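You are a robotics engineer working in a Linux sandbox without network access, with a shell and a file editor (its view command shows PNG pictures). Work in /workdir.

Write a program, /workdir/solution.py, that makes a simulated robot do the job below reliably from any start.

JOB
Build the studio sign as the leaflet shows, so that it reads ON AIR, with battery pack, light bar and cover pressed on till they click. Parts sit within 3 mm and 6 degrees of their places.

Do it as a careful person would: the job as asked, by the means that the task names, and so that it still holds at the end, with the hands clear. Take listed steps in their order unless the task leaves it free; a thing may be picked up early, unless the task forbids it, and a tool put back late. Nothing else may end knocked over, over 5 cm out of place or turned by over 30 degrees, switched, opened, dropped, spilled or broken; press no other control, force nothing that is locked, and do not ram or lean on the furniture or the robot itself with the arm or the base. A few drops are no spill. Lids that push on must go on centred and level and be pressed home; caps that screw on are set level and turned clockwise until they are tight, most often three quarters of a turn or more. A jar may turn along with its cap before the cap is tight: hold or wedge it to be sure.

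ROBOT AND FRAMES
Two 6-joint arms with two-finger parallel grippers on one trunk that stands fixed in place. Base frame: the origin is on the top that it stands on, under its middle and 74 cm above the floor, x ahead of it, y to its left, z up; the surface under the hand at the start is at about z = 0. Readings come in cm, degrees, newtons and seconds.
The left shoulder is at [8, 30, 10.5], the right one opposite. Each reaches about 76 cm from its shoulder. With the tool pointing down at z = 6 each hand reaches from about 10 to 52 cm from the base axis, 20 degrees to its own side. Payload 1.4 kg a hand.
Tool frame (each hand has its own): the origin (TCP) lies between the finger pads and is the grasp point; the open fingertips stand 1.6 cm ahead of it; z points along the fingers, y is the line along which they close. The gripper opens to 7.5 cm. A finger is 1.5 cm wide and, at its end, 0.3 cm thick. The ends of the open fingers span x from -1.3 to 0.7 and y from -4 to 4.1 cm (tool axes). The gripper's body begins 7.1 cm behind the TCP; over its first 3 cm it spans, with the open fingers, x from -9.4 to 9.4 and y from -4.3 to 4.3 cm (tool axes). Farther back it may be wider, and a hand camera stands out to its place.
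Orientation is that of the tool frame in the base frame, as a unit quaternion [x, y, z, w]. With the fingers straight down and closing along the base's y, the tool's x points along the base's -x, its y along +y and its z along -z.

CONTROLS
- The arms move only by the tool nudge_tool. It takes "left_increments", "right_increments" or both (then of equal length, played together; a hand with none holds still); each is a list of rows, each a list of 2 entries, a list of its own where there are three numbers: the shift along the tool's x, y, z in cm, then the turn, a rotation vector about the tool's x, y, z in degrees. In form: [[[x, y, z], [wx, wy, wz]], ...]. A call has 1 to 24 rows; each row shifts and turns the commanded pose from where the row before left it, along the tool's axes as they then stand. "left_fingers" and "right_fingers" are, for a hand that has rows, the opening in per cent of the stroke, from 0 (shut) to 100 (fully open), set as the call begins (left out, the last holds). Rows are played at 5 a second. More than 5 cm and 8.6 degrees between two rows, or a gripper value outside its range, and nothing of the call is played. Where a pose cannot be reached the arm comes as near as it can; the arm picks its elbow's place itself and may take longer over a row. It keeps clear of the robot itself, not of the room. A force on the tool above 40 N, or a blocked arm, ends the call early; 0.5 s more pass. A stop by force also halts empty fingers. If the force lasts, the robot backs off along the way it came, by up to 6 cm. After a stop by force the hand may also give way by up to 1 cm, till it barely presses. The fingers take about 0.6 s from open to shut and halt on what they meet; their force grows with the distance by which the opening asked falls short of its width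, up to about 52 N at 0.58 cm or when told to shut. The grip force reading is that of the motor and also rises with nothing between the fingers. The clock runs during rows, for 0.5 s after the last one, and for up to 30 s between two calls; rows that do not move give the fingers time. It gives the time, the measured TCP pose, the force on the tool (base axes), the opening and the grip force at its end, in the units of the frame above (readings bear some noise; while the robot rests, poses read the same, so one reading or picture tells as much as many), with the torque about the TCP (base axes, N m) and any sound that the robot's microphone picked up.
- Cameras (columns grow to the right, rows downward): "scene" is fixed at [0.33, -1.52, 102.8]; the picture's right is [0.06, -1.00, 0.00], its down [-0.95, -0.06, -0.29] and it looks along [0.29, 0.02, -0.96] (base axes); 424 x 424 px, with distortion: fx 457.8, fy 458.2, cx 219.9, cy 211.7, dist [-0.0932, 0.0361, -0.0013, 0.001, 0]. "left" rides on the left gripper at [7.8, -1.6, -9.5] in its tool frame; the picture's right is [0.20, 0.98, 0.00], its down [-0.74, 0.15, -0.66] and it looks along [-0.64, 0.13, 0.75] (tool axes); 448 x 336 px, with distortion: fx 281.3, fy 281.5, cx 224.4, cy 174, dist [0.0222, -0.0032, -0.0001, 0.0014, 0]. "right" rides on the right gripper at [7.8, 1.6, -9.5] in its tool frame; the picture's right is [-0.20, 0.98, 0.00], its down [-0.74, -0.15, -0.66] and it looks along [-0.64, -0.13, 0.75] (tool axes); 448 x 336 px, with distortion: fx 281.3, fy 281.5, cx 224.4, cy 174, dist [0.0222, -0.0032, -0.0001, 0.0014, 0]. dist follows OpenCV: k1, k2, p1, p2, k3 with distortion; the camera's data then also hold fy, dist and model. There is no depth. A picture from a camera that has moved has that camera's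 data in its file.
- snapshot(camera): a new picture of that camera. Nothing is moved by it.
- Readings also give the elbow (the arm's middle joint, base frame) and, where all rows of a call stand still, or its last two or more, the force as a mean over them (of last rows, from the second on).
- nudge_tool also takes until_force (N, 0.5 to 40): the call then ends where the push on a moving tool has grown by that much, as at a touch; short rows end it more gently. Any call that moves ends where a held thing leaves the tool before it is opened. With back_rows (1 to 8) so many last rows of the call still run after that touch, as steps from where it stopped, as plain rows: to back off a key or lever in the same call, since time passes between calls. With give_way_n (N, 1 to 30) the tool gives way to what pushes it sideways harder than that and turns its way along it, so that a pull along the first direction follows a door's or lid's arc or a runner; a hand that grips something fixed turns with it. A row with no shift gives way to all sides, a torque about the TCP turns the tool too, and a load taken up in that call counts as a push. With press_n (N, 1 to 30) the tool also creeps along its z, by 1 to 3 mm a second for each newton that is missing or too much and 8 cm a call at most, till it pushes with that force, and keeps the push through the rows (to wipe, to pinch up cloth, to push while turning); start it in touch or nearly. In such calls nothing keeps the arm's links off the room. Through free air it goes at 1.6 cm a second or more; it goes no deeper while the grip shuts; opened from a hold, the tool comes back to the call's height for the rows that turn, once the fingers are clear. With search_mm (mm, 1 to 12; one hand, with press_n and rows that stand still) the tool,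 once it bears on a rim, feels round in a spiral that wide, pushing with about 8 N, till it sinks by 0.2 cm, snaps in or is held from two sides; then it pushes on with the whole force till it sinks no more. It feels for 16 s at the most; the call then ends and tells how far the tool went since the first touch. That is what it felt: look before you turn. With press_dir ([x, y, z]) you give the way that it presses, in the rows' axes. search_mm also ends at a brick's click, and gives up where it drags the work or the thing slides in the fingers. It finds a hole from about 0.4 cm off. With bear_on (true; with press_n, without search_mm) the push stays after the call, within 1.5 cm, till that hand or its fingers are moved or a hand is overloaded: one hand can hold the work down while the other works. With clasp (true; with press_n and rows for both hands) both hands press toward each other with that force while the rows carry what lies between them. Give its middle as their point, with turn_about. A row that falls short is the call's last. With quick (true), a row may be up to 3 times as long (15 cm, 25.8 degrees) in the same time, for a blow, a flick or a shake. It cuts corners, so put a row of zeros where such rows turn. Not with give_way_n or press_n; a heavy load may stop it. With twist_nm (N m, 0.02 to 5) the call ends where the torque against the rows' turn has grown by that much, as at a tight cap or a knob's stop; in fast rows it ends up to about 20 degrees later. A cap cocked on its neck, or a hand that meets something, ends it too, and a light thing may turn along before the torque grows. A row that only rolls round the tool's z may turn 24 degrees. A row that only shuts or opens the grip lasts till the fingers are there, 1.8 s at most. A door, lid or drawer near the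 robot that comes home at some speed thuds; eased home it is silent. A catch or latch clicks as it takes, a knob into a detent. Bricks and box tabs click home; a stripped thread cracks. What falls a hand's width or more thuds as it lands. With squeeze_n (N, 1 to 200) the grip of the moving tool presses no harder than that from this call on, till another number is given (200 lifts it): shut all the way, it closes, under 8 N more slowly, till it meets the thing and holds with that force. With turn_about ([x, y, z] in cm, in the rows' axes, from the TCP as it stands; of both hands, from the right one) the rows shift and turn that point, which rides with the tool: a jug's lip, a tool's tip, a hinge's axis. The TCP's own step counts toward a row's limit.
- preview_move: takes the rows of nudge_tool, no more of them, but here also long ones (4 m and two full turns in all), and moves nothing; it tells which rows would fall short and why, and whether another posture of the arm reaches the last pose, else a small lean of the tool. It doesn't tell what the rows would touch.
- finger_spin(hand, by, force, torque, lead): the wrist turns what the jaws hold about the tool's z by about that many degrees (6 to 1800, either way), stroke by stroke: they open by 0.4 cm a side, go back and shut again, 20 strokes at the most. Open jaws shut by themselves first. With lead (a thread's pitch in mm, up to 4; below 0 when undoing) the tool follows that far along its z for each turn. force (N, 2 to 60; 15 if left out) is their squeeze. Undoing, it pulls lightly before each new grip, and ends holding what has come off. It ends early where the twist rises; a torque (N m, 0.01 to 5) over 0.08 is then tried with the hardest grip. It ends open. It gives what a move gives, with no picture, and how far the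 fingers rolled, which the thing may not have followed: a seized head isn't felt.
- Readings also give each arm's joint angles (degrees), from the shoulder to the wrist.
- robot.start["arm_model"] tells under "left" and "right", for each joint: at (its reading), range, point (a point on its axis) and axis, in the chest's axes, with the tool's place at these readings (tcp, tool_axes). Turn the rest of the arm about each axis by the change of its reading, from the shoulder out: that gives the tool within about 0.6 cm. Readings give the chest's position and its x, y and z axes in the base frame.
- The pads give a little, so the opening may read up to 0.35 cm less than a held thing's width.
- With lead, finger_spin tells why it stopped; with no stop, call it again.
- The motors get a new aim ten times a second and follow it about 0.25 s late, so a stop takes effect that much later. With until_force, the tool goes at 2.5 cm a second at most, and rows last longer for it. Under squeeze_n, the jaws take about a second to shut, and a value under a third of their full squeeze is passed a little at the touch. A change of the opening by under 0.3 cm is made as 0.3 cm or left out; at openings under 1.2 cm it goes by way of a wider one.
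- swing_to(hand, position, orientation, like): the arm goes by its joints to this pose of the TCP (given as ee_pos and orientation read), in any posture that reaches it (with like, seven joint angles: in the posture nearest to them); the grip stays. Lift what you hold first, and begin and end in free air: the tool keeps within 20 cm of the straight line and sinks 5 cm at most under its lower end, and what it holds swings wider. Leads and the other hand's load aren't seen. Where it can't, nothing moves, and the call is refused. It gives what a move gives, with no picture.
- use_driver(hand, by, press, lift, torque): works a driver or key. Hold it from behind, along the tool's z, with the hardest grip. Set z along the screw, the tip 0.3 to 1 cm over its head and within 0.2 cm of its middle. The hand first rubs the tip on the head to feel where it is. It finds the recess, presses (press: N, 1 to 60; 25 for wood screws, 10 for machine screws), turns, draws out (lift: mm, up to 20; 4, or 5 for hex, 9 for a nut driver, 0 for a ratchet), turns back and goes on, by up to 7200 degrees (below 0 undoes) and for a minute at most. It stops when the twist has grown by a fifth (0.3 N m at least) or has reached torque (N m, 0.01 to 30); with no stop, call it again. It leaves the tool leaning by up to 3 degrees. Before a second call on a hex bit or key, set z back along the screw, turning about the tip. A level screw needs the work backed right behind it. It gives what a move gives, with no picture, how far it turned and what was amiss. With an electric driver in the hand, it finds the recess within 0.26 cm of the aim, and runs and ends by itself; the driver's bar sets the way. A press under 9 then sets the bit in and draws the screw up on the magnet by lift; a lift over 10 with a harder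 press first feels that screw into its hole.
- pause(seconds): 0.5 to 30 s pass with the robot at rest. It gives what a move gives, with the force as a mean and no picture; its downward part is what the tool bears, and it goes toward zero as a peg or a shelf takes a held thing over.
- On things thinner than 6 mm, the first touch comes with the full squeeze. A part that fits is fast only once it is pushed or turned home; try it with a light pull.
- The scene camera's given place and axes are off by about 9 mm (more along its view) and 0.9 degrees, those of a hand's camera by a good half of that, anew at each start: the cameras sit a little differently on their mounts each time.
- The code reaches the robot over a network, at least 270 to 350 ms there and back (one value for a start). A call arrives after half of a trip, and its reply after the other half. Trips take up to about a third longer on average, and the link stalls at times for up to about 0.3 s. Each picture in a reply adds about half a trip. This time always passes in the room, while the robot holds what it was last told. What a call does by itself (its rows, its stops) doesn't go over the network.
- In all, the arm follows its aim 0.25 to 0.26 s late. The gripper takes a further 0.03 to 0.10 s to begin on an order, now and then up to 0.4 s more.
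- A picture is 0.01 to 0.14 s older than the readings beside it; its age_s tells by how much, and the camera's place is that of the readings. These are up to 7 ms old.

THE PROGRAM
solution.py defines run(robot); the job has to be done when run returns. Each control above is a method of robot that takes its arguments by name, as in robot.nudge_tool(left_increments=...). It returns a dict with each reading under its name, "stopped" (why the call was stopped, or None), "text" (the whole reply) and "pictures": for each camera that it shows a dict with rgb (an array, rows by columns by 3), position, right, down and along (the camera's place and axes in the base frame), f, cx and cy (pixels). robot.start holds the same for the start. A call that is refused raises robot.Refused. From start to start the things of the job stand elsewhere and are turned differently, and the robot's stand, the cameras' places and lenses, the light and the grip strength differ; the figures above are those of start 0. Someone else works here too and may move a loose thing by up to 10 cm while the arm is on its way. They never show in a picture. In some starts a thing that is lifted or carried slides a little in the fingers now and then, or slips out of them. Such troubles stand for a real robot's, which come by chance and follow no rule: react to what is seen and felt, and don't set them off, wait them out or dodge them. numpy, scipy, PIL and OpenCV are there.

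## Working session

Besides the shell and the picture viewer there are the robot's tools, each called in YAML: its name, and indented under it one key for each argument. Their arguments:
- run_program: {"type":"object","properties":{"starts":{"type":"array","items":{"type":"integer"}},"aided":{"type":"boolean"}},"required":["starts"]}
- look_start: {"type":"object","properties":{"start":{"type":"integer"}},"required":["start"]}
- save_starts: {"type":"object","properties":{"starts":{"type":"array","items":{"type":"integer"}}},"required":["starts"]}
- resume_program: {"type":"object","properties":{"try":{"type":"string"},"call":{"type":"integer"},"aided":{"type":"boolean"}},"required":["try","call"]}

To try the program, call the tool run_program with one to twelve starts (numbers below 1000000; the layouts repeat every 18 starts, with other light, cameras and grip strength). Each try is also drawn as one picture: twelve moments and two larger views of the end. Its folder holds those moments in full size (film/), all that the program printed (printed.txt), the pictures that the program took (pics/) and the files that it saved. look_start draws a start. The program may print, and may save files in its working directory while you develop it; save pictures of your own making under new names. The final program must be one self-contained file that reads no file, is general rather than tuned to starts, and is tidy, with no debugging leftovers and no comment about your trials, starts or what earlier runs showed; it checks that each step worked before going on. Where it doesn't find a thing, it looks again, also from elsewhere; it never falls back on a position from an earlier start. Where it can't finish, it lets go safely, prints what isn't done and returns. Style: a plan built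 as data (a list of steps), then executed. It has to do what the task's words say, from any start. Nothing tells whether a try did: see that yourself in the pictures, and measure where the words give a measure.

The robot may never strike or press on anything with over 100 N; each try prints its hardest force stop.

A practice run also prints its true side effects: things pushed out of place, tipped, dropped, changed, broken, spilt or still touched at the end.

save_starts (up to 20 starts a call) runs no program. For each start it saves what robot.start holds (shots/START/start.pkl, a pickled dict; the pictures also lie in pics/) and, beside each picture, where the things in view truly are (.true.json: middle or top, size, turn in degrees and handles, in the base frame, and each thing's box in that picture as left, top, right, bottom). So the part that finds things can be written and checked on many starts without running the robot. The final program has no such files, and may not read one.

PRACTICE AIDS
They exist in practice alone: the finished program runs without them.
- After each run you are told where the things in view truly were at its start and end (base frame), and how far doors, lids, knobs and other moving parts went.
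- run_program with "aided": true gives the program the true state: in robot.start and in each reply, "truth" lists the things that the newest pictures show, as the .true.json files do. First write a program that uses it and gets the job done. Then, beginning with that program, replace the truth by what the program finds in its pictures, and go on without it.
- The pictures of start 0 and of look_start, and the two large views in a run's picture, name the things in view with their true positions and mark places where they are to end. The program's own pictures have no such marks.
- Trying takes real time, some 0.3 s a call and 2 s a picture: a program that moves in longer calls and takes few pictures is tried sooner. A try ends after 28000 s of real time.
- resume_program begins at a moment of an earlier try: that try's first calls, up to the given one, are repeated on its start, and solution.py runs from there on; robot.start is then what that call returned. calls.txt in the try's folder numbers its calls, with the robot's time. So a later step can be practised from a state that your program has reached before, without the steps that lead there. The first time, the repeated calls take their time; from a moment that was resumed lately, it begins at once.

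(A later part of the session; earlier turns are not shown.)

```bash
cd /workdir; cat src/m_seat.py
```

```text
# ---------------------------------------------------------------- fitting the parts into the sign

HOVER, ENTERED, CAPTURE, FLEX = 0.5, 0.6, 0.12, 0.017
DIPS, ENTRIES = 8, 3
PRESSES, POKES = (15, 21, 26), (20, 27, 33)
REACHES = (0.25, 0.3, 0.35, 0.4, 0.45, 0.5, 0.55, 0.6)
ZIGZAG = [reach * (-1) ** k * Y for k, reach in enumerate(REACHES)]
STAR = [reach * rot(Z, 153 * k) @ Y for k, reach in enumerate(np.repeat(REACHES[:5], 2))]


def wiggle(force):
    """A push straight down that sways round a little, to help a part down its lead-in."""
    return [-Z * force * 0.6] + [force * (0.3 * rot(Z, turn) @ X - Z) for turn in range(0, 576, 72)] + [-Z * force]


def captured(landings, holes, blur):
    return 1 / (1 + np.exp(np.minimum(30, (cdist(landings, holes, "chebyshev") - CAPTURE) / blur)))


class Opening:
    """The opening for a held part. Both ends of the part's underside are given as offsets from its rim, the first end first."""

    def __init__(self, arm, seat, end):
        self.arm, half = arm, arm.part.shape.high[0]
        self.turn = np.eye(4) if end > 0 else HALF_TURN
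        self.rim = shift(0, 0, arm.part.depth) @ seat @ self.turn
        self.marks = np.array([(half, 0, 0), (-half, 0, 0)])

    def point(self, end):
        return apply(self.arm.hold @ self.turn, self.marks[end])

    def ends(self):
        return apply(inv(self.rim) @ self.arm.pose() @ self.arm.hold @ self.turn, self.marks) - self.marks

    def tool(self, ends):
        first, second = self.marks + ends
        along = unit(first - second)
        across = unit(np.cross(Z, along))
        place = pose(np.column_stack([along, across, np.cross(along, across)]), (first + second) / 2)
        return self.rim @ place @ self.turn @ inv(self.arm.hold)

    def sinks(self):
        """Tells whether a short part has gone in; one that stands in the lead-in is helped by a push."""
        depth = -self.ends()[:, 2].mean()
        for force, least in ((5, -1), (10, -0.08)):
            if least < depth < 0.45:
                self.arm.push(self.arm.hold[:3, 3], wiggle(force))
                depth = -self.ends()[:, 2].mean() - FLEX * force
                print('       push', force, '%.2f' % depth)  #DBG
        return depth > 0.35

    def dip(self):
        """Dips a short part onto the rim, each time where the opening is now most likely to be, until it goes in."""
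        holes = lattice(*[np.arange(-0.6, 0.61, 0.06)] * 2, [0])
        chances, correction = np.exp(-0.5 * (holes ** 2).sum(1) / 0.16 ** 2), np.zeros(3)
        for _ in range(DIPS):
            aim = holes[(captured(holes, holes, 0.05) @ chances).argmax()]
            self.arm.slide(*[self.tool(aim + correction + h * Z) for h in (1.0, 0.7, -0.65)], step=0.3, touching=True)
            landing = self.ends().mean(0) * (1, 1, 0)
            print('     dip', aim[:2], self.ends().ravel())  #DBG
            if self.sinks():
                return np.abs(self.ends().mean(0)[:2]).max() < 0.7
            chances *= 1 - 0.7 * captured([landing], holes, 0.03)[0]
            correction = np.clip(correction - 0.6 * (landing - aim), -0.5, 0.5)
            self.arm.relax()
        return False

    def rub(self, hover, end, strokes, holding=(0, 0, 0)):
        """Bears on the rim with one end of a long part and rubs about until it sinks in; gives how deep it is then.

        Meanwhile the first end can be kept where it is by a holding force.
        """
        arm, point = self.arm, self.point(end)
        give = arm.give(point)
        against_drift = np.clip(np.linalg.solve(give[:2, :2], give[:2, 2]), -0.25, 0.25) * (not end)
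        weight, steady = arm.bias_for(point, [*against_drift, -1]), arm.bias_for(self.point(0), self.rim[:3, :3] @ holding)
        most = min(5, 2 / give[2, 2], (40 if arm.part.tall else 28) / np.linalg.norm(arm.pose()[:2, :3] @ point))
        force, windup, trim, searched = min(3, most, 0.75 / give[2, 2]), 0.4, np.zeros((2, 3)), (strokes is STAR, 1, 0)
        aim = hover - np.outer((not end, 1), Z) * (hover[end, 2] + 0.1)
        arm.slide(self.tool(hover), step=0.25, touching=True)
        print('     hover', self.ends().ravel())  #DBG
        arm.slide(self.tool(hover), start=self.tool(hover), bias=steady)
        arm.slide(self.tool(aim), start=self.tool(hover), step=0.2, bias=steady)
        print('     touch', self.ends().ravel())  #DBG
        arm.slide(self.tool(aim), start=self.tool(aim), bias=steady + weight * force)
        for stroke in [*strokes, None]:
            depth, miss = -self.ends()[end, 2], self.ends() - aim
            print('     rub', end, self.ends().ravel(), 'w %.2f F %.1f' % (windup, force), trim.ravel())  #DBG
            if abs(miss[end, 1]) > 0.95 or end and miss[0, 0] > 0.55:
                return -math.inf
            if depth > min(ENTERED, 0.55 * arm.part.depth) or stroke is None:
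                return depth if abs(miss[end, 1]) < 0.6 else -math.inf
            if end:
                trim[:, 2] = np.maximum(-1, trim[:, 2] - 0.7 * np.maximum(0, miss[:, 2] - 0.3))
            elif strokes is ZIGZAG:
                trim[:, 0] = np.clip(trim[0, 0] - 0.5 * miss[0, 0], -0.5, 0.3)
            way = unit((stroke - miss[end]) * searched + 0.01 * stroke)
            goal, force = aim + trim, min(most, 1.2 * force)
            goal[end] += stroke + windup * way - max(0, depth) * Z
            arm.slide(self.tool(goal), step=0.22, bias=steady + weight * force)
            short = (stroke - (self.ends() - aim)[end]) * searched
            windup = np.clip(windup + 0.5 * short @ way, 0, 1.3)
            trim[end] += 0.5 * short


class Fitter:
    """Brings a held part into its opening and presses it home."""

    def __init__(self, world, hands):
        self.world, self.hands = world, hands

    def height(self, arm, seat):
        """How far the highest corner of the held part's underside is above its seat."""
        return apply(arm.pose() @ arm.hold, underside(arm.part))[:, 2].max() - seat[2, 3]

    def enter(self, arm, seat, watcher):
        """Brings the part a little way into its opening: a short part at once, a long one end by end."""
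        part = arm.part
        in_slot = part.long and not part.on_pins
        first = np.outer((HOVER, HOVER + 1.5 * part.long + 0.9 * part.tall), Z) - in_slot * (0.35 - 0.2 * part.tall) * X
        opening = max((Opening(arm, seat, end) for end in (1, -1)),
                      key=lambda o: min(4, leeway(arm.joints(o.tool(first)))) - np.linalg.norm(o.point(0)) / 10
                      - 10 * part.tall * arm.give(o.point(0))[2, 2])
        arm.slide(opening.tool(first + 0.5 * Z), step=0.5)
        self.hands.check_hold(arm, 0.15, watcher)
        if not part.long:
            return opening.dip()
        if opening.rub(first, 0, ZIGZAG if in_slot else STAR) < 0.4:
            return False
        found = opening.ends()[0] * (part.on_pins, 1, 0) + 0.1 * in_slot * X
        second = found + np.outer((-min(1.2, 0.8 * part.depth), HOVER + 0.2), Z)
        if part.tall:
            return opening.rub(second, 1, ZIGZAG, 2 * X) > 0.4
        return opening.rub(second, 1, ZIGZAG, in_slot * X - 1.3 * Z) > 0.1

    def lower(self, arm, seat):
        """Runs a tall part down between its rails; tells whether it got to the bottom."""
        for level in (5.5, 3, 1.5, -0.3):
            arm.slide(shift(0, 0, level) @ seat @ inv(arm.hold), step=0.45, touching=True)
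            print('   lower', level, '%.2f' % self.height(arm, seat))  #DBG
            if self.height(arm, seat) > max(level, 0) + 1.2:
                return False
        return True

    def press(self, arm, point, forces):
        """Presses down with a point (tool frame), harder each time, until there is a click."""
        for force in forces:
            if not arm.clicked:
                arm.push(point, [-Z * force * share for share in (0.7, 0.9, 1, 1)])
                print('   press', force, arm.clicked, apply(arm.pose(), point), arm.reply[arm.side + '_force'])  #DBG
                if arm.hitch:
                    break
        arm.relax()

    def press_home(self, arm, seat, watcher):
        """Presses the held part down; tells whether it clicked or is seen to stand at the bottom of its opening."""
        part = arm.part
        if part.clicks:
            self.press(arm, arm.hold[:3, 3], PRESSES)
        else:
            for force in (5, 9):
                arm.push(arm.hold[:3, 3], wiggle(force))
                print('   seat push', force, '%.2f' % self.height(arm, seat))  #DBG
                if arm.hitch or self.height(arm, seat) < 0.2:
                    break
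            arm.relax()
        if not (arm.clicked or part.tall):
            self.hands.check_hold(arm, 0.25, watcher)
            print('   height %.2f' % self.height(arm, seat), 'apart %.2f' % part.apart(arm.pose() @ arm.hold, seat), off_truth(part, seat))  #DBG
        return arm.clicked or self.height(arm, seat) < 0.55 + 0.2 * part.tall

    def insert(self, arm, seat, watcher):
        """One go at putting the held part in; tells whether it may be let go."""
        try:
            entered = self.enter(arm, seat, watcher) or arm.clicked
            print('  entered', entered, arm.reply['t'], off_truth(arm.part, seat))  #DBG
            return entered and (not arm.part.tall or self.lower(arm, seat)) and self.press_home(arm, seat, watcher)
        except Trouble as trouble:
            print('  in insert:', trouble)  #DBG
            if arm.part is None:
                raise trouble
            return arm.clicked

    def seat(self, arm, seat):
        """Seats the held part and lets go of it. One that will not go in is lifted clear, and its grasp falls from favour."""
        part, watcher = arm.part, None
        self.world.travel(arm, arm.joints(shift(0, 0, part.depth + 2.5) @ seat @ inv(arm.hold)))
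        arm.clicked = False
        for attempt in range(ENTRIES):
            if watcher is None and (attempt or part.needs_watching):
                watcher = self.hands.watcher(arm, seat)
            self.hands.check_hold(arm, 0.5, watcher)
            nearly_home = arm.joints(shift(0, 0, 0.3) @ seat @ inv(arm.hold))
            if self.world.room(arm, nearly_home[None], arm.opening, [PLINTH] + HOLDERS)[0] < 0:
                raise Trouble(f"the {part.name} sits too deep in the {arm.side} hand")
            if self.insert(arm, seat, watcher):
                part.seated = part.clicks and arm.clicked
                self.hands.let_go(arm)
                part.pose = seat
                return
            arm.slide(shift(0, 0, part.depth + 1.8 - self.height(arm, seat)) @ arm.pose(), step=0.4)
        arm.grasp.cost += 7 * (not part.tall)
        raise Trouble(f"the {part.name} did not go into its place")

    def poke(self, part):
        """Presses a part that stands on its catch with the shut fingertips until it clicks."""
        planner, seat = self.hands.planner, part.seats[0]
        option = cheapest(planner.picks(part, seat, part.pokes, [(0, 0, 0)]))
        if option is None:
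            raise Trouble(f"no hand can press on the {part.name}")
        arm, tools = option.arm, planner.ways_in(part, option.grasp, shift(0, 0, 0.2) @ seat)
        option.grasp.cost += 2
        self.hands.open_at(option, part, seat, 0)
        arm.slide(tools[2])
        self.hands.eyes.look(arm)
        arm.slide(tools[1], step=0.35)
        arm.settle(tools[1], FINGERTIP[None], 0.15, 2)
        arm.clicked = False
        arm.slide(shift(0, 0, -0.2) @ tools[0], step=0.25, touching=True)
        print('  poke', arm.side, option.grasp.T[:3, 2], off_truth(part, seat))  #DBG
        self.press(arm, apply(inv(option.grasp.T), part.shape.high[2] * Z), POKES)
        part.seated, part.doubt = arm.clicked, None
        arm.slide(tools[-1])
        if not part.seated:
            raise Trouble(f"the {part.name} did not click")
```

```bash
cd /workdir; grep -n -A32 "== fit letter A" runs/040_start112/log.txt | cut -c1-220 | head -60; cat src/l_skills.py
```

```text
158:v078 == fit letter A call 300 t None cpu 75
159-v079  pick right seat 6.2 1.15 [-0.5   0.   -0.87] 631.9
160-v080    sight 0.85 | A up[-0.    0.02  1.  ] m11.5 e0.75 c1.00 s1.00 [ 0.11 -0.22  0.03 -1.21  0.13 -3.18] truth[-0.13  0.09 -0.02] y175 t0
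161-v080 fit letter A: a straight move is out of reach
162:v080 == fit letter A call 307 t None cpu 76
163-v082    inspect right 0.73 [ 4.73 23.71  3.52] | A up[ 0.   -0.01  1.  ] m22.4 e0.81 c0.99 s1.00 | A up[0.04 1.   0.05] m12.0 e0.48 c0.98 s1.00 f0.78
164-v082   found letter A credit 1.00 truth[-0.03 -0.1  -0.  ] y175 t0
165-v082  pick right seat 5.8 1.15 [-0.5   0.   -0.87] 700.5
166-v083    sight 0.84 | A up[-0. -0.  1.] m14.9 e0.72 c1.00 s1.00 [ 0.1  -0.11  0.02 -0.3  -0.06 -0.2 ] truth[-0.14  0.01 -0.02] y175 t0
167-v084    sight 0.84 | A up[-0.    0.02  1.  ] m12.4 e0.77 c1.00 s1.00 [ 0.   -0.07 -0.01 -0.94  0.06 -3.93] truth[-0.14  0.08 -0.01] y175 t0
168-v084   closed 1.15 1.03 [-0.18  0.18 -0.05  0.37 -2.32  2.13]
169-v084 fit letter A: a straight move is out of reach
170:v084 == fit letter A call 321 t 719.5 cpu 79
171-v084  move right seat 2.6 [-0.5   0.   -0.87] 719.5
172-v084   seat at call 321
173-v085   hold 0.80 fit 0.84 [-0.08 -0.   -0.08 -0.09 -1.24  0.17] truth[ 0.03 -0.14  0.17] y-91 t2
174-v086   hold 0.83 fit 0.74 [ 0.03  0.02 -0.2  -0.09  1.07  0.06] truth[ 0.02 -0.14 -0.01] y-90 t1
175-v086      dip [-0. -0.] [-0.01  0.12 -0.61 -0.01  0.12 -0.61]
176-v086   entered True 731.8 truth[0.02 0.   0.42] y-91 t0
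177-v086    seat push 5 0.04
178-v087   hold 0.81 fit 0.73 [ 0.16  0.01 -0.13  0.13  0.9  -0.1 ] truth[ 0.09  0.13 -0.06] y-91 t0
179-v087    height 0.10 apart 0.21 truth[0.12 0.   0.01] y-91 t0
180-v088   confirm right 0.75 | A up[-0.   -0.01  1.  ] m7.6 e0.83 c0.60 s0.85 [  0.04  -0.06   0.1   -0.83   0.38 179.61] apart 0.13 truth[0.02 0.   0.01] y-90 t0
181-v088 == fit red panel call 334 t None cpu 81
182-v089  pick right seat 4.4 0.4 [ 0.5   0.   -0.87] 747.3
183-v090    sight 0.92 | panel up[ 0.   -0.07  1.  ] m11.2 e0.69 c0.67 s0.39 [-0.02  0.14 -0.03 -0.41  0.13 -0.6 ] truth[ 0.   -0.03  0.08] y0 t3
184-v090   closed 0.4 0.34 [-0.07 -0.1   0.05  0.16 -0.15  0.29]
185-v090  move right seat 3.1 [ 0.5   0.   -0.87] 763.2
186-v090   seat at call 342
187-v092   hold 0.83 0.76 fit 0.84 [ 0.05  0.05 -0.18  0.08 -0.5   0.07] truth[ 0.12  0.18 -0.14] y90 t1
188-v094   hold 0.83 0.77 fit 0.84 [ 0.03 -0.03  0.01  0.22  0.22 -0.15] truth[ 0.09  0.18 -0.05] y90 t6
189-v094      hover [-0.4   0.06  0.54 -0.26 -0.06  3.01]
190-v094      touch [-0.34  0.05 -0.12 -0.2   0.02  2.31]
191-v094      rub 0 [-0.39  0.25 -0.42 -0.27  0.17  1.96] w 0.40 F 3.0 [0. 0. 0. 0. 0. 0.]
192-v094      rub 0 [-0.47  0.07 -0.87 -0.29  0.04  1.97] w 0.31 F 3.6 [0.12 0.09 0.   0.12 0.   0.  ]
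193-v094      hover [-0.53  0.09 -1.14 -0.4  -0.16  1.26]
194-v094      touch [-0.33  0.04 -0.98 -0.27 -0.12  0.62]
195-v094      rub 1 [-0.31  0.03 -0.98 -0.26 -0.15  0.56] w 0.40 F 1.2 [0. 0. 0. 0. 0. 0.]
196-v094      rub 1 [-0.28 -0.07 -0.96 -0.23 -0.05  0.51] w 0.58 F 1.5 [ 0.    0.    0.    0.    0.18 -0.25]
197-v094      rub 1 [-0.05 -0.   -1.1  -0.03 -0.6  -0.35] w 0.40 F 1.8 [ 0.    0.    0.    0.    0.37 -0.47]
198-v094      rub 1 [ 0.08 -0.37 -1.01  0.08 -0.21 -0.59] w 0.71 F 2.1 [ 0.    0.    0.    0.    0.68 -0.47]
199-v094      rub 1 [ 0.31 -0.08 -0.97  0.31 -0.36 -1.03] w 0.70 F 2.5 [ 0.    0.    0.    0.    0.7  -0.47]
200-v094   entered True 803.9 truth[-0.18  0.3   7.65] y91 t6
201-v094    lower 5.5 7.69
202-v096   hold 0.80 0.74 fit 0.83 [-0.84 -0.01  0.5  -0.13 -5.73 -0.26] truth[ 0.05  0.04 -0.05] y92 t9


# ---------------------------------------------------------------- handling the parts

TIPS = np.array([(-0.15, -1, 1.6), (-0.15, 1, 1.6), (0, 0, -1.0)])
IN_OTHER_HAND = np.diag([0.5, 0.5, 0.5, 1.5, 1.5, 1.5]) ** 2
TRANSFERS = 6


def underside(part):
    return part.shape.corners[::2]


class Hands:
    """Picks parts up, passes them on and puts them down."""

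    def __init__(self, world, eyes, finder, planner):
        self.world, self.eyes, self.finder, self.planner = world, eyes, finder, planner

    def held(self, arm):
        """The present hold as an option for the planner."""
        grasp = copy.copy(arm.grasp)
        grasp.T = inv(arm.hold)
        return Option(0, arm, grasp)

    def watcher(self, arm, place):
        """Takes the other hand to where it sees the held part come down on a place; None if it cannot get there."""
        part = arm.part
        keep_clear = [b for h in (0, part.depth + 3) for b in arm.boxes(arm.joints(shift(0, 0, h) @ place @ inv(arm.hold)))]
        low = apply(shift(0, 0, part.depth + 0.5) @ place, underside(part))
        points = np.vstack([low, (low + low.mean(0)) / 2, low + (0, 0, part.shape.high[2] / 2)])
        return self.eyes.go_to_see([self.world.other(arm)], points, 26 if part.long else 20,
                                   lambda sight: 10 * (np.abs(sight @ place[:3, 1]) - 0.7) ** 2 + 10 * (sight[:, 2] + 0.55) ** 2,
                                   [part], keep_clear)

    def check_hold(self, arm, slack, watcher=None):
        """Looks how the part sits in the hand."""
        part, views = arm.part, [self.eyes.look(eye) for eye in (arm, watcher) if eye]
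        if part.tall and not watcher:
            views.append(self.eyes.scene())
        h0 = arm.hold  #DBG
        hold, fit = self.eyes.measure_held(arm, views, slack)
        if fit < 0.55:
            wider = self.eyes.measure_held(arm, views, 1.2)
            print('  narrow %.2f wide %.2f' % (fit, wider[1]))  #DBG
            if wider[1] > max(0.5, fit + 0.15):
                hold, fit = wider
        if fit > 0.38:
            arm.hold = hold
        print('  hold', ' '.join('%.2f' % v.fit for v in views), 'fit %.2f' % fit, untwist(arm.hold @ inv(h0), h0[:3, 3]), off_truth(part, arm.pose() @ arm.hold))  #DBG
        if part.lamps is not None and fit > 0.45:
            lit = glow(self.finder.study(views[0], [part]), part, arm.pose() @ arm.hold, self.eyes.occluders([part]))
            print('  glow', lit)  #DBG
            if lit < -0.8:
                arm.hold, arm.grasp = arm.hold @ part.upside_down, copy.copy(arm.grasp)
                arm.grasp.T = part.upside_down @ arm.grasp.T
                raise Trouble(f"the {part.name} is held the wrong way up")

    def grip(self, part, option, sight):
        """Lines the open hand up with the part as sight finds it in a view, closes in and shuts the fingers on it."""
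        arm, grasp = option.arm, option.grasp
        for _ in range(3):
            place = sight(self.eyes.look(arm))
            tools = self.planner.ways_in(part, grasp, place, option.lean)
            if np.linalg.norm((apply(inv(tools[-1]) @ arm.pose(), FINGERTIP) - FINGERTIP)[:2]) < 0.35:
                break
            arm.slide(tools[-1])
        for goal, step in ((tools[1], 0.7), (tools[0], 0.35)):
            arm.slide(goal, step=step)
            if (inv(goal) @ arm.pose())[2, 3] < -0.8:
                grasp.cost += 1.5
                arm.relax()
                arm.slide(tools[-1])
                raise Trouble(f"something is in the way of the {arm.side} hand")
        arm.settle(tools[0], TIPS, 0.15, 2)
        arm.fingers(0)
        print('  closed', grasp.width, arm.opening, untwist(inv(grasp.T) @ inv(place) @ arm.pose(), FINGERTIP))  #DBG
        if not max(-0.45, -0.6 * grasp.width) < arm.opening - grasp.width < 0.2:
            grasp.cost += 1.5
            arm.fingers(min(STROKE, max(arm.opening, grasp.width) + RELEASE_GAP))
            arm.slide(tools[-1])
            raise Trouble(f"the fingers missed the {part.name}")
        arm.part, arm.grasp, arm.hold = part, grasp, grasp.between_pads(inv(arm.pose()) @ place)

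    def open_at(self, option, part, place, opening, make_way=2):
        """Takes a hand to where its approach to a part begins."""
        arm = option.arm
        if opening < arm.opening:
            arm.fingers(opening)
        self.world.travel(arm, arm.joints(self.planner.ways_in(part, option.grasp, place, option.lean)[-1]), make_way)
        if opening > arm.opening + 0.2:
            arm.fingers(opening)

    def pick_up(self, part, option):
        self.open_at(option, part, part.pose, option.opening)
        try:
            self.grip(part, option, lambda view: self.finder.sight(part, view))
        finally:
            part.doubt = None
        option.arm.slide(shift(0, 0, LIFT) @ option.arm.pose(), step=0.5)

    def let_go(self, arm):
        part, grasp = arm.part, self.held(arm).grasp
        part.pose, part.doubt, arm.part = arm.pose() @ arm.hold, LEVEL + PROPPED / 4, None
        arm.fingers(min(STROKE, grasp.width + RELEASE_GAP))
        arm.slide(arm.pose() @ shift(0, 0, -stand_off(part, grasp)), step=0.5)

    def set_down(self, arm, place):
        part = arm.part
        self.world.travel(arm, arm.joints(shift(0, 0, LIFT) @ place @ inv(arm.hold)))
        self.check_hold(arm, 0.4)
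        arm.slide(shift(0, 0, 0.8) @ place @ inv(arm.hold))
        arm.slide(shift(0, 0, -0.2) @ place @ inv(arm.hold), step=0.2, touching=True)
        print('  down', untwist(arm.pose() @ arm.hold @ inv(place), place[:3, 3]))  #DBG
        self.let_go(arm)
        part.pose = place

    def put_aside(self, arm):
        """Sets the held part down wherever there is room for it."""
        part, grasp = arm.part, self.held(arm).grasp
        self.planner.survey()
        obstacles = self.world.obstacles([part])
        places = self.planner.spots(part, min(ATTITUDES, key=lambda R: R[2] @ grasp.T[:3, 2]))
        strains = self.planner.strain(arm, (places @ grasp.T)[:, None])
        for place in places[np.argsort(strains)[:60]]:
            if np.isfinite(self.planner.put(arm, part, grasp, place, LIFT, obstacles)):
                return self.set_down(arm, place)
        raise Trouble(f"there is no room to put the {part.name} down")

    def hand_over(self, giver, place, option):
        part, sightings = giver.part, []

        def sight(view):
            expected, doubt = (sightings[-1], IN_OTHER_HAND / 4) if sightings else (giver.pose() @ giver.hold, IN_OTHER_HAND)
            doubt = doubt + sum(self.world.calibration.uncertainty(arm.side, arm.q, apply(expected, part.middle))
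                                for arm in (giver, option.arm))
            seen, fit = self.eyes.fit_part(part, expected, [view], doubt)
            print('  hand-over %.2f fit %.2f' % (view.fit, fit), untwist(seen @ inv(expected), apply(seen, part.middle)), off_truth(part, seen))  #DBG
            if fit > 0.45:
                sightings.append(seen)
            if not sightings:
                raise Trouble(f"the {part.name} is not clearly seen in the {giver.side} hand")
            return sightings[-1]

        self.world.travel(giver, giver.joints(place @ inv(giver.hold)))
        self.check_hold(giver, 0.4)
        self.open_at(option, part, giver.pose() @ giver.hold, min(STROKE, option.grasp.width + APPROACH_GAP), 0)
        self.grip(part, option, sight)
        self.let_go(giver)

    def bring(self, part):
        """Takes the part, by as many transfers as it needs, into a hand that can seat it; gives that hand and the seat."""
        for _ in range(TRANSFERS):
            if not self.world.holder(part):
                picks = self.planner.picks(part, part.pose, part.grasps)
                move = self.planner.next_move(part, picks)
                print(' pick', move.arm.side, move.move, round(move.cost, 1), move.grasp.width, move.grasp.T[:3, 2], move.arm.reply['t'])  #DBG
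                self.pick_up(part, next(pick for pick in picks if (pick.arm, pick.grasp) == (move.arm, move.grasp)))
            arm = self.world.holder(part)
            move = self.planner.next_move(part, [self.held(arm)])
            print(' move', arm.side, move.move, round(move.cost, 1), arm.grasp.T[:3, 2], arm.reply['t'])  #DBG
            if move.move == "seat":
                return arm, move.seat
            if move.move == "set down":
                self.set_down(arm, move.place)
            else:
                self.hand_over(arm, move.place, move.taker)
        raise Trouble(f"the {part.name} could not be brought to its place")
```

```bash
cd /workdir; cat src/j_plan.py; cat src/c_models.py
```

```text
# ---------------------------------------------------------------- choosing hands and grasps

LIFT, RELEASE_GAP = 3.0, 1.0
APPROACH_GAP = 2.4
PICK_STYLES = ((APPROACH_GAP, 0, 0), (1.3, 0, 1.5), (1.3, 6, 5), (1.3, -6, 5), (1.2, 12, 10), (1.2, -12, 10),
               (1.6, 20, 17), (1.6, -20, 17))
ATTITUDES = [np.eye(3)] + [rot(axis, angle) for axis in (X, Y) for angle in (-90, 90)]
MEETING_TURNS = Rotation.random(1500, random_state=1).as_matrix()
MEETING_PLACES = lattice((24, 31), (-9, 0, 9), (21, 28))


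def stand_off(part, grasp):
    """How far the hand goes back from a grasp until its fingertips are well clear of the part."""
    return apply(inv(grasp.T), part.shape.corners)[:, 2].min().clip(-4.5, 0) * -1 + 3.6


class Option:
    """One way of doing a move, with its cost."""

    def __init__(self, cost, arm, grasp, **details):
        self.cost, self.arm, self.grasp, self.lean = cost, arm, grasp, np.eye(4)
        self.__dict__.update(details)


def cheapest(options):
    return min(options, key=lambda option: option.cost, default=None)


class Planner:
    """Works out which hand takes a part, how, and whether it must be set down or handed over on its way."""

    def __init__(self, world):
        self.world = world
        self.rooted = None

    def strain(self, arm, tools):
        """A cost for each run of tool poses (..., k, 4, 4); infinite where one is out of reach."""
        spare = leeway(arm.joints(tools)).min(-1)
        return np.where(spare > 2, 12 / np.maximum(spare, 2), np.inf)

    def tightness(self, arm, tools, opening, obstacles):
        """A cost for poses that lead away from a part, the first of them at the part; infinite where one collides."""
        centres, radii, _ = self.world.balls(arm, arm.joints(tools), opening)
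        radii = radii + 0.4 * (radii > 1.5)
        obstacles = obstacles + self.rooted[self.world.other(arm).side]
        room = np.minimum(clearance(centres, radii, obstacles, 2), self.world.own_clearance(arm, centres, radii))
        return math.inf if room.min() < 0.1 or room[-1] < 0.4 else 1.2 / (room[1:].min() + 0.15)

    def ways_in(self, part, grasp, place, lean=np.eye(4)):
        back = stand_off(part, grasp)
        return np.array([place @ grasp.T @ lean @ shift(0, 0, -d) for d in (0, 1, (1 + back) / 2, back)])

    def pick(self, arm, part, grasp, place, obstacles, styles):
        """The grasp as an option, with a narrower opening or a sideways lean if the room calls for it."""
        if (place @ grasp.T)[2, 2] > -0.3:
            return None
        best = None
        for extra, angle, penalty in styles:
            if best and grasp.cost + penalty > best.cost:
                break
            opening = min(STROKE, grasp.width + extra)
            lean = turn_at(rot(X, angle), FINGERTIP) @ shift(0, 0, -opening / 2 * math.sin(math.radians(abs(angle))))
            tools = self.ways_in(part, grasp, place, lean)
            cost = grasp.cost + penalty + self.strain(arm, np.vstack([tools, [shift(0, 0, LIFT) @ tools[0]]]))
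            if np.isfinite(cost):
                cost += self.tightness(arm, tools, opening, obstacles)
            if cost < (best.cost if best else math.inf):
                best = Option(cost, arm, grasp, opening=opening, lean=lean)
        return best

    def put(self, arm, part, grasp, place, rise, obstacles):
        """The cost of lowering the part onto a place from rise above it, letting go and drawing back."""
        down = np.array([shift(0, 0, h) @ place @ grasp.T for h in (0, 1, rise / 2, rise)])
        away = self.ways_in(part, grasp, place)
        cost = grasp.cost + self.strain(arm, np.vstack([down, away]))
        if np.isfinite(cost):
            cost += max(0, arm.drag(down[-1]) - 8) / 2
        for tools, opening in ((away, grasp.width + RELEASE_GAP), (down, grasp.width)):
            if np.isfinite(cost):
                cost += self.tightness(arm, tools, opening, obstacles) / 2
        return cost

    def survey(self):
        self.rooted = {side: self.world.rooted(arm) for side, arm in self.world.arms.items()}

    def picks(self, part, place, grasps, styles=PICK_STYLES):
        self.survey()
        obstacles = self.world.obstacles([part])
        found = [self.pick(arm, part, grasp, place, obstacles, styles) for arm in self.world.arms.values() for grasp in grasps]
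        return [option for option in found if option]

    def seatings(self, part, holds=None):
        obstacles = self.world.obstacles([part])
        holds = holds or [(arm, grasp) for arm in self.world.arms.values() for grasp in part.grasps]
        found = [cheapest(Option(self.put(arm, part, grasp, seat, part.depth + 2, obstacles) + 1.5 * grasp.cost,
                                 arm, grasp, seat=seat) for seat in part.seats)
                 for arm, grasp in holds if grasp.T[2, 2] < -0.3]
        return [option for option in found if np.isfinite(option.cost)]

    def spots(self, part, attitude):
        """Free places on the board or the table for the part, turned about the vertical from an attitude."""
        resting = pose(attitude) @ shift(-part.middle)
        resting[2, 3] -= apply(resting, part.shape.corners)[:, 2].min()
        reach = np.linalg.norm(apply(resting, part.shape.corners)[:, :2], axis=1).max()
        points = lattice(np.arange(-24, 12, 2.5), np.arange(-32, 33, 2.5))
        beyond = (np.abs(points) - BOARD_HALF).max(1)
        points = np.column_stack([points, np.where(beyond < 0, BOARD_TOP, 0)])[np.abs(beyond) > min(reach, 3.5) + 0.7]
        turns = np.array([pose(rot(Z, turn)) for turn in range(0, 360, 20)])
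        places = np.array([shift(point) @ turns for point in points]).reshape(-1, 4, 4)
        feeler = np.unique(np.round(apply(resting, part.balls[:, :3]) * (1, 1, 0) / 1.5) * 1.5, axis=0) + (0, 0, 2.4)
        centres = feeler @ places[:, :3, :3].transpose(0, 2, 1) + places[:, None, :3, 3]
        obstacles = [b for b in self.world.obstacles([part]) if b is not BOARD]
        return places[clearance(centres, np.full(len(feeler), 2.3), obstacles) > 0] @ resting

    def relay(self, part, firsts, lasts, attitude=np.eye(3)):
        """The best of the first holds for setting the part down so that one of the last holds can take it up."""
        places, obstacles = self.spots(part, attitude), self.world.obstacles([part])
        firsts, lasts = [sorted((o for o in options if attitude[2] @ o.grasp.T[:3, 2] < -0.3), key=lambda o: o.cost)[:14]
                         for options in (firsts, lasts)]
        if not (len(places) and firsts and lasts):
            return None
        tables = [np.array([o.cost + self.strain(o.arm, (places @ o.grasp.T @ shift(0, 0, -2))[:, None]) for o in options])
                  for options in (firsts, lasts)]
        hope = tables[0].min(0) + tables[1].min(0) + self.world.disfavour(places[:, :3, 0]) / 2
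        best = None
        for k in np.argsort(hope)[:60]:
            if not hope[k] < (best.cost - 1.5 if best else math.inf):
                break
            first = cheapest(Option(firsts[i].cost + self.put(firsts[i].arm, part, firsts[i].grasp, places[k], LIFT, obstacles),
                                    firsts[i].arm, firsts[i].grasp) for i in np.argsort(tables[0][:, k])[:3])
            onward = [(lasts[i].cost, self.pick(lasts[i].arm, part, lasts[i].grasp, places[k], obstacles, PICK_STYLES[:1]))
                      for i in np.argsort(tables[1][:, k])[:3]]
            cost = first.cost + min([c + option.cost for c, option in onward if option], default=math.inf)
            if cost < (best.cost if best else math.inf):
                best = Option(cost, first.arm, first.grasp, move="set down", place=places[k])
        return best

    def hand_gap(self, part, giver, taker):
        """The least gap between two hands on one part, while the one comes and the other leaves."""
        def hand(option, extra, back):
            return carried(option.grasp.T @ shift(0, 0, -back), gripper_balls(option.arm.mount, option.grasp.width + extra))

        holding, taking = hand(giver, 0, 0), hand(taker, 0, 0)
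        return min([ball_gap(holding, hand(taker, APPROACH_GAP, back)) for back in (0, 2.5)]
                   + [ball_gap(taking, hand(giver, RELEASE_GAP, back)) for back in (0, 2.5)])

    def meeting(self, part, giver, taker, places, hope, obstacles):
        """The first of the places where both arms are clear of each other and of the room."""
        for k in np.argsort(hope)[:25]:
            if np.isinf(hope[k]):
                break
            tools = [self.ways_in(part, o.grasp, places[k])[[0, -1]] for o in (giver, taker)]
            if np.isinf(self.strain(giver.arm, tools[0]) + self.strain(taker.arm, tools[1])):
                continue
            postures = [o.arm.joints(T) for o, T in zip((giver, taker), tools)]
            links = [link_boxes(self.world.calibration.forward(o.arm.side, q[0])[1]) for o, q in zip((giver, taker), postures)]
            if all(self.world.room(o.arm, q, o.grasp.width + 2, obstacles + other + grown(other[-1:], self.world.berth() - 1)).min() > 2.5
                   for o, q, other in zip((giver, taker), postures, links[::-1])):
                return k
        return None

    def hand_over(self, part, givers, takers):
        """The best pair of holds, and a place in the air where the part can go from the one to the other.

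        The cameras should look down there, away from the leaflet and the wall, which are as white as the letters.
        """
        places = np.tile(np.eye(4), (len(MEETING_PLACES), len(MEETING_TURNS), 1, 1))
        places[..., :3, :3] = MEETING_TURNS
        places[..., :3, 3] = MEETING_PLACES[:, None] - MEETING_TURNS @ part.middle
        places = (self.world.calibration.base() @ places).reshape(-1, 4, 4)
        obstacles, tables, best = self.world.obstacles([part]), {}, None

        def table(option):
            if option not in tables:
                tools = places @ option.grasp.T
                sight = tools[:, :3, :3] @ unit(FINGERTIP + Z - option.arm.mount[:3, 3])
                tables[option] = (self.strain(option.arm, tools[:, None]) + (1 + tools[:, 2, 2]) ** 2
                                  + 4 * np.maximum(0, sight @ unit(X + Z) + 0.35))
            return tables[option]

        pairs = sorted(((a.cost + b.cost, a, b) for a in givers for b in takers if a.arm is not b.arm), key=lambda p: p[0])
        for cost, giver, taker in pairs[:1500]:
            if best and cost + 3 > best.cost:
                break
            between = self.hand_gap(part, giver, taker)
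            if between > 0.5:
                hope = table(giver) + table(taker) + self.world.disfavour(places[:, :3, 0])
                cost += 2 / between
                if cost + hope.min() < (best.cost if best else math.inf):
                    k = self.meeting(part, giver, taker, places, hope, obstacles)
                    if k is not None and cost + hope[k] < (best.cost if best else math.inf):
                        best = Option(cost + hope[k], giver.arm, giver.grasp, move="hand over", place=places[k], taker=taker)
        return best

    def onward_holds(self, part, seatings):
        """All holds from which one more transfer should lead to a hold for seating."""
        found = []
        for arm in self.world.arms.values():
            takers = sorted((s for s in seatings if s.arm is not arm), key=lambda s: s.cost)[:6]
            for grasp in part.grasps:
                option = Option(grasp.cost + 4, arm, grasp)
                hand = carried(grasp.T, gripper_balls(arm.mount, grasp.width + RELEASE_GAP))
                if (grasp.T[2, 2] < -0.6 and (hand[:, 2] - hand[:, 3]).min() > 0.2
                        or any(self.hand_gap(part, option, taker) > 0.6 for taker in takers)):
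                    found.append(option)
        return found

    def next_move(self, part, holds):
        """Of the holds that the part may be in, the best, with what to do next: seat, set down or hand over."""
        self.survey()
        seatings = self.seatings(part)
        options = [Option(hold.cost + s.cost, s.arm, s.grasp, move="seat", seat=s.seat) for hold in holds
                   for s in ([s for s in seatings if (s.arm, s.grasp) == (hold.arm, hold.grasp)]
                             if hold.grasp in part.grasps else self.seatings(part, [(hold.arm, hold.grasp)]))]

        def consider(search, effort, lasts, *more):
            if holds and lasts and (cheapest(holds).cost + cheapest(lasts).cost + effort + 2
                                    < min([option.cost for option in options], default=math.inf)):
                option = search(part, holds, lasts, *more)
                if option:
                    option.cost += effort
                    options.append(option)

        consider(self.relay, 4, seatings * (not part.tall))
        consider(self.hand_over, 3, seatings)
        if not options:
            onward = self.onward_holds(part, seatings)
            consider(self.relay, 4, onward, max(ATTITUDES, key=lambda R: R[2] @ part.pose[2, :3]))
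            consider(self.hand_over, 3, onward)
        if not options:
            raise Trouble(f"no way to take the {part.name} to its place")
        return cheapest(options)


# ---------------------------------------------------------------- the work board (its middle is the origin of the site)

BOARD_HALF, BOARD_TOP = (14.5, 35.0), 0.6
PLINTH_X, PLINTH_HALF, PLINTH_TOP, SLOT_FLOOR = -6.35, (5.15, 13.0), 3.2, 2.2
LETTER_X, PANEL_X, BAR_X, BATTERY_X = -10.125, -8.32, -6.715, -3.425
LETTER_Y = {"O": 8.7, "N": 4.9, "A": -1.1, "I": -4.9, "R": -8.7}
POST_TOP, PIN_Y, PIN_TOP = 10.82, 12.12, 11.62
SLOTS = ([centred(LETTER_X, y, 1.29, 3.39) for y in LETTER_Y.values()]
         + [centred(PANEL_X, 0, 0.52, 22.85), centred(BAR_X, 0, 1.52, 20.13), centred(BATTERY_X, 0, 3.33, 2.73)])
SOCKETS, SOCKET_TOP = ((-8.5, 22), (-8.5, 31), (0, 22), (0, 31), (8.5, 26.5)), 1.49


def site_shape():
    rim = centred(PLINTH_X, 0, 2 * PLINTH_HALF[0], 2 * PLINTH_HALF[1])
    prisms = [Prism([rim] + SLOTS, SLOT_FLOOR, PLINTH_TOP), Prism([rim], BOARD_TOP, SLOT_FLOOR, rims=()),
              Prism([centred(0, 0, 2 * BOARD_HALF[0], 2 * BOARD_HALF[1])], 0, BOARD_TOP)]
    for s in (-1, 1):
        prisms.append(Prism([centred(PANEL_X, s * 12.11, 1.52, 1.38)], PLINTH_TOP, POST_TOP))
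        prisms += [Prism([centred(PANEL_X + dx, s * 11.12, 0.5, 0.6)], PLINTH_TOP, POST_TOP) for dx in (-0.51, 0.51)]
        prisms.append(Prism([oval(PANEL_X, s * PIN_Y, 0.34, 0.34, n=12)], POST_TOP, PIN_TOP, rims=(1,)))
    prisms += [Prism([centred(x, y, 2.42, 4.62), centred(x, y, 1.38, 3.48)], BOARD_TOP, SOCKET_TOP) for x, y in SOCKETS]
    return Shape(prisms, 0.6)


SITE = site_shape()


# ---------------------------------------------------------------- the parts (origin: middle of the underside; x: length)

UPRIGHT, HALF_TURN = pose(rot(X, 90)), pose(rot(Z, 180))
FINGERTIP = np.array([-0.15, 0, 1.6])


class Grasp:
    """A way to hold a part: the tool's pose in the part's frame, the width between the pads and a cost."""

    def __init__(self, tip, along, closing, width, cost):
        self.T = pose(tool_axes(along, closing), tip) @ shift(-FINGERTIP)
        self.width, self.cost = width, cost

    def between_pads(self, hold):
        """The nearest pose of the part in the tool frame that the shut pads allow."""
        return inv(self.T @ twist(untwist(inv(hold @ self.T), FINGERTIP) * (1, 0, 1, 0, 1, 0), FINGERTIP))


def fan(middle, depth, along, closing, width, cost, tilts=range(-45, 46, 15)):
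    """Grasps that lean about their closing line, the fingertips reaching depth beyond middle."""
    found = []
    for sign in (-1, 1):
        for tilt in tilts:
            leaning = rot(sign * closing, tilt) @ along
            tip = np.array(middle, float) + depth * leaning - 0.6 * abs(math.sin(math.radians(tilt))) * along * (depth == 0)
            found.append(Grasp(tip, leaning, sign * closing, width, cost + ((tilt + 10) / 50) ** 2))
    return found


WHITE, GREEN, BLACK, RED, YELLOW = range(5)
ALL_SIDES = (Z, X, -X, Y, -Y, -Z)


def filling(shape, grain):
    """A lattice of points inside a shape."""
    points = lattice(*[np.linspace(a + 0.1, b - 0.1, math.ceil((b - a) / grain)) for a, b in zip(shape.low, shape.high)])
    return points[shape.cuts(points, points + 1e-3)]


def resting(shape, centre, up):
    """The pose in which a shape comes to rest on a level top with about that side up, its centre over the origin."""
    faces, down = ConvexHull(shape.points).equations, -up
    heights = -faces[:, :3] @ centre - faces[:, 3]
    for _ in range(3):
        face = (heights / np.maximum(faces[:, :3] @ down, 1e-6)).argmin()
        down = faces[face, :3]
    return pose(tool_axes(-down, np.roll(up, 1)).T, heights[face] * Z) @ shift(-centre)


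class Part:
    """A part of the sign: its model, how it may be held, where it belongs and where it is."""

    def __init__(self, name, shape, colour, sides, seat, entry, grasps, reversible=True, clicks=False):
        self.name, self.shape, self.colour, self.grasps, self.clicks = name, shape, colour, grasps, clicks
        self.long, self.on_pins = shape.high[0] > 5, entry == PIN_TOP
        self.symmetries = [np.eye(4), HALF_TURN][:1 + reversible]
        self.seats = [pose(rot(Z, -90), seat) @ symmetry for symmetry in self.symmetries]
        self.depth = entry - seat[2]
        self.tall = self.depth > 2
        self.needs_watching = self.tall or self.on_pins or name == "letter I"
        self.middle = (shape.low + shape.high) / 2
        self.face = Y if shape.high[2] > 5 else Z
        self.upside_down = turn_at(rot(X, 180), self.middle)
        self.boxes = [box(shape.low, shape.high)]
        self.balls = shell_balls(shape)
        self.grain = 0.4 if self.long else 0.2
        self.body = filling(shape, self.grain)
        self.paint = np.full(len(self.body), colour)
        self.lamps = None
        self.pokes = fan(shape.high[2] * Z, 0, -Z, Y, 0, 0, (-15, 0, 15)) + fan(shape.high[2] * Z, 0, -Z, Y, 0, 3, (-30, 30, 45))
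        self.rests = [resting(shape, self.body.mean(0), up) for up in sides]
        self.pose, self.last_pose, self.doubt, self.seated = None, None, None, False
        self.credit = 0

    def is_known(self):
        """Tells whether the part has been seen from close by, and clearly enough to tell it from all others."""
        return self.doubt is not None and self.credit >= 1

    def lose(self, last_pose):
        self.pose, self.last_pose, self.doubt, self.seated = None, last_pose, None, False

    def is_home(self):
        """Tells whether the part has been seen at its seat or, if it has a catch, standing on that."""
        return self.doubt is not None and self.apart(self.pose, self.seats[0]) < (0.55 if self.clicks else 0.4)

    def apart(self, A, B):
        """How far the corners of the part lie apart in two poses, its symmetry allowed for."""
        return min(np.linalg.norm(apply(A @ symmetry, self.shape.corners) - apply(B, self.shape.corners), axis=1).max()
                   for symmetry in self.symmetries)


def squarish(rx, low, high, power, n):
    c, s = np.array(oval(0, 0, 1, 1, n=n)).T
    return list(zip(rx * np.sign(c) * np.abs(c) ** power, (low + high + (high - low) * np.sign(s) * np.abs(s) ** power) / 2))


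def serif(height, side):
    return oval(0.72 * side, height, 0.36, 0.36, -90 * side, 180 - 90 * side, 5)


GLYPHS = {
    "O": [squarish(1.62, 1.05, 5.77, 0.74, 28), squarish(0.87, 1.76, 5.04, 0.68, 20)],
    "N": [[(-1.63, 1.15), (-0.87, 1.15), (-0.87, 4.34), (0.79, 1.15), (1.63, 1.15), (1.63, 5.77), (0.87, 5.77),
           (0.87, 2.6), (-0.78, 5.77), (-1.63, 5.77)]],
    "A": [[(-1.63, 1.15), (-0.85, 1.15), (-0.61, 2.04), (0.61, 2.04), (0.85, 1.15), (1.63, 1.15), (0.39, 5.77),
           (-0.39, 5.77)], [(-0.39, 2.82), (0.39, 2.82), (0, 4.39)]],
    "I": [serif(1.5, 1) + [(0.38, 1.86), (0.38, 5.04)] + serif(5.4, 1)
          + serif(5.4, -1) + [(-0.38, 5.04), (-0.38, 1.86)] + serif(1.5, -1)],
    "R": [[(-1.63, 1.15), (-0.88, 1.15), (-0.88, 2.91), (-0.22, 2.91), (0.79, 1.15), (1.65, 1.15), (0.6, 2.99)]
          + oval(0.16, 4.34, 1.36, 1.43, -54, 90, 9) + [(-1.63, 5.77)],
          [(-0.88, 3.67)] + oval(0.09, 4.36, 0.68, 0.69, -90, 90, 7) + [(-0.88, 5.05)]]}
GLYPH_WAISTS = {"O": (3.4, 3.25), "N": (3.4, 3.25), "R": (4.2, 3.2), "I": (5.0, 2.15)}


def letter(name):
    shape = Shape([Prism(GLYPHS[name], -0.56, 0.56, UPRIGHT), block(-1.65, 1.65, -0.6, 0.6, 0, 1.15)], 0.25)
    grasps = fan((0, 0, 4.5), 1.4, -Z, Y, 1.15, 0, range(-60, 61, 15)) + fan((0, 0, 1.4), 0.2, Z, Y, 1.15, 2, (-30, 0, 30))
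    for s in (-1, 1):
        grasps += fan((0, 0, 0.8), 0.1, s * X, Y, 1.15, 1) + fan((0, 0, 3.4), 0.4, s * X, Y, 1.15, 2)
        grasps += fan((0, 0.35 * s, 0.6), 0, s * Y, X, 3.3, 0.5)
        grasps += fan((-1.1 * (name == "N"), 0.35 * s, 2.9), 0, s * Y, Z, 5.8, 4, (-30, -15, 0, 15, 30))
    if name in GLYPH_WAISTS:
        height, width = GLYPH_WAISTS[name]
        grasps += fan((0, 0, height), 0.8, -Z, X, width, 2, range(-60, 61, 15))
        for s in (-1, 1):
            grasps += fan((0, 0.35 * s, height), 0, s * Y, X, width, 2, (-30, -15, 0, 15, 30))
    else:
        grasps += fan((0, 0, 0.25), 0, -Z, X, 3.3, 3)
    sides = {"O": (Z, X, Y), "A": (Z, X, Y), "I": (Z, X, Y, -Z), "N": ALL_SIDES, "R": ALL_SIDES[:5]}[name]
    return Part("letter " + name, shape, WHITE, sides, (LETTER_X, LETTER_Y[name], SLOT_FLOOR), PLINTH_TOP, grasps,
                reversible=name not in "NR")


def mark(ring, z):
    return Prism([ring], z - 0.01, z, rims=(1,), uprights=False)


def battery_pack():
    shape = Shape([block(-1.3, 1.3, -1.6, 1.6, 0.25, 2.8), block(-1.1, 1.1, -1.4, 1.4, 0, 0.25, rims=(0,), uprights=False)],
                  0.25, [block(-1.3, 1.3, -1.6, 1.6, 0, 1.75, rims=(1,), uprights=False)])
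    axes = ((X, 2.6), (Y, 3.2), (Z, 2.8))
    grasps = [grasp for along, _ in axes for s in (-1, 1) for closing, width in axes if closing is not along
              for grasp in fan((0, 0, 1.55), 0, s * along, closing, width, 0, range(-60, 61, 15))]
    part = Part("battery pack", shape, GREEN, (Z, X, Y, -Z), (BATTERY_X, 0, SLOT_FLOOR), PLINTH_TOP, grasps, clicks=True)
    part.paint[part.body[:, 2] < 1.75] = BLACK
    return part


LAMP_PITCH = 1.6


def light_bar():
    lamps = [mark(centred(x, 0, 0.55, 0.55), 2.2) for x in np.arange(-5.5, 6) * LAMP_PITCH]
    shape = Shape([block(-10, 10, -0.7, 0.7, 0, 2.2)], 0.4, lamps)
    grasps = []
    for x in (-6, -3, 0, 3, 6):
        grasps += fan((x, 0, 1.3), 0, -Z, Y, 1.4, abs(x) / 2) + fan((x, 0, 1.1), 0, Z, Y, 1.4, abs(x) / 2, (-30, 0, 30))
        for s in (-1, 1):
            grasps += fan((x, 0.45 * s, 1.1), 0, s * Y, Z, 2.2, abs(x) / 6)
    part = Part("light bar", shape, WHITE, (Z, Y), (BAR_X, 0, SLOT_FLOOR), PLINTH_TOP, grasps, clicks=True)
    part.lamps = lattice(np.arange(-9.6, 9.7, 0.15), np.arange(-0.6, 0.7, 0.15), [2.2])
    return part


def red_panel():
    grasps = [grasp for x in (-6, -3, 0, 3, 6) for grasp in fan((x, 0, 6.2), 0, -Z, Y, 0.4, abs(x) / 3, range(-60, 61, 15))]
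    shape = Shape([block(-11.35, 11.35, -0.2, 0.2, 0, 8.5)], 0.4)
    return Part("red panel", shape, RED, (Z, Y), (PANEL_X, 0, SLOT_FLOOR), POST_TOP, grasps)


def sign_cover():
    shape = Shape([block(-13, 13, -2.7, 2.7, 0, 0.9)], 0.4, [mark(oval(s * PIN_Y, 0, 0.42, 0.42, n=10), 0.9) for s in (-1, 1)])
    grasps = [grasp for x in (-6, -3, 0, 3, 6) for z, cost in ((-0.35, 0), (0.2, 2))
              for grasp in fan((x, 0, z), 0, -Z, Y, 5.4, cost + abs(x) / 2)]
    return Part("cover", shape, BLACK, (Z, Y), (PANEL_X, 0, POST_TOP), PIN_TOP, grasps, clicks=True)
```

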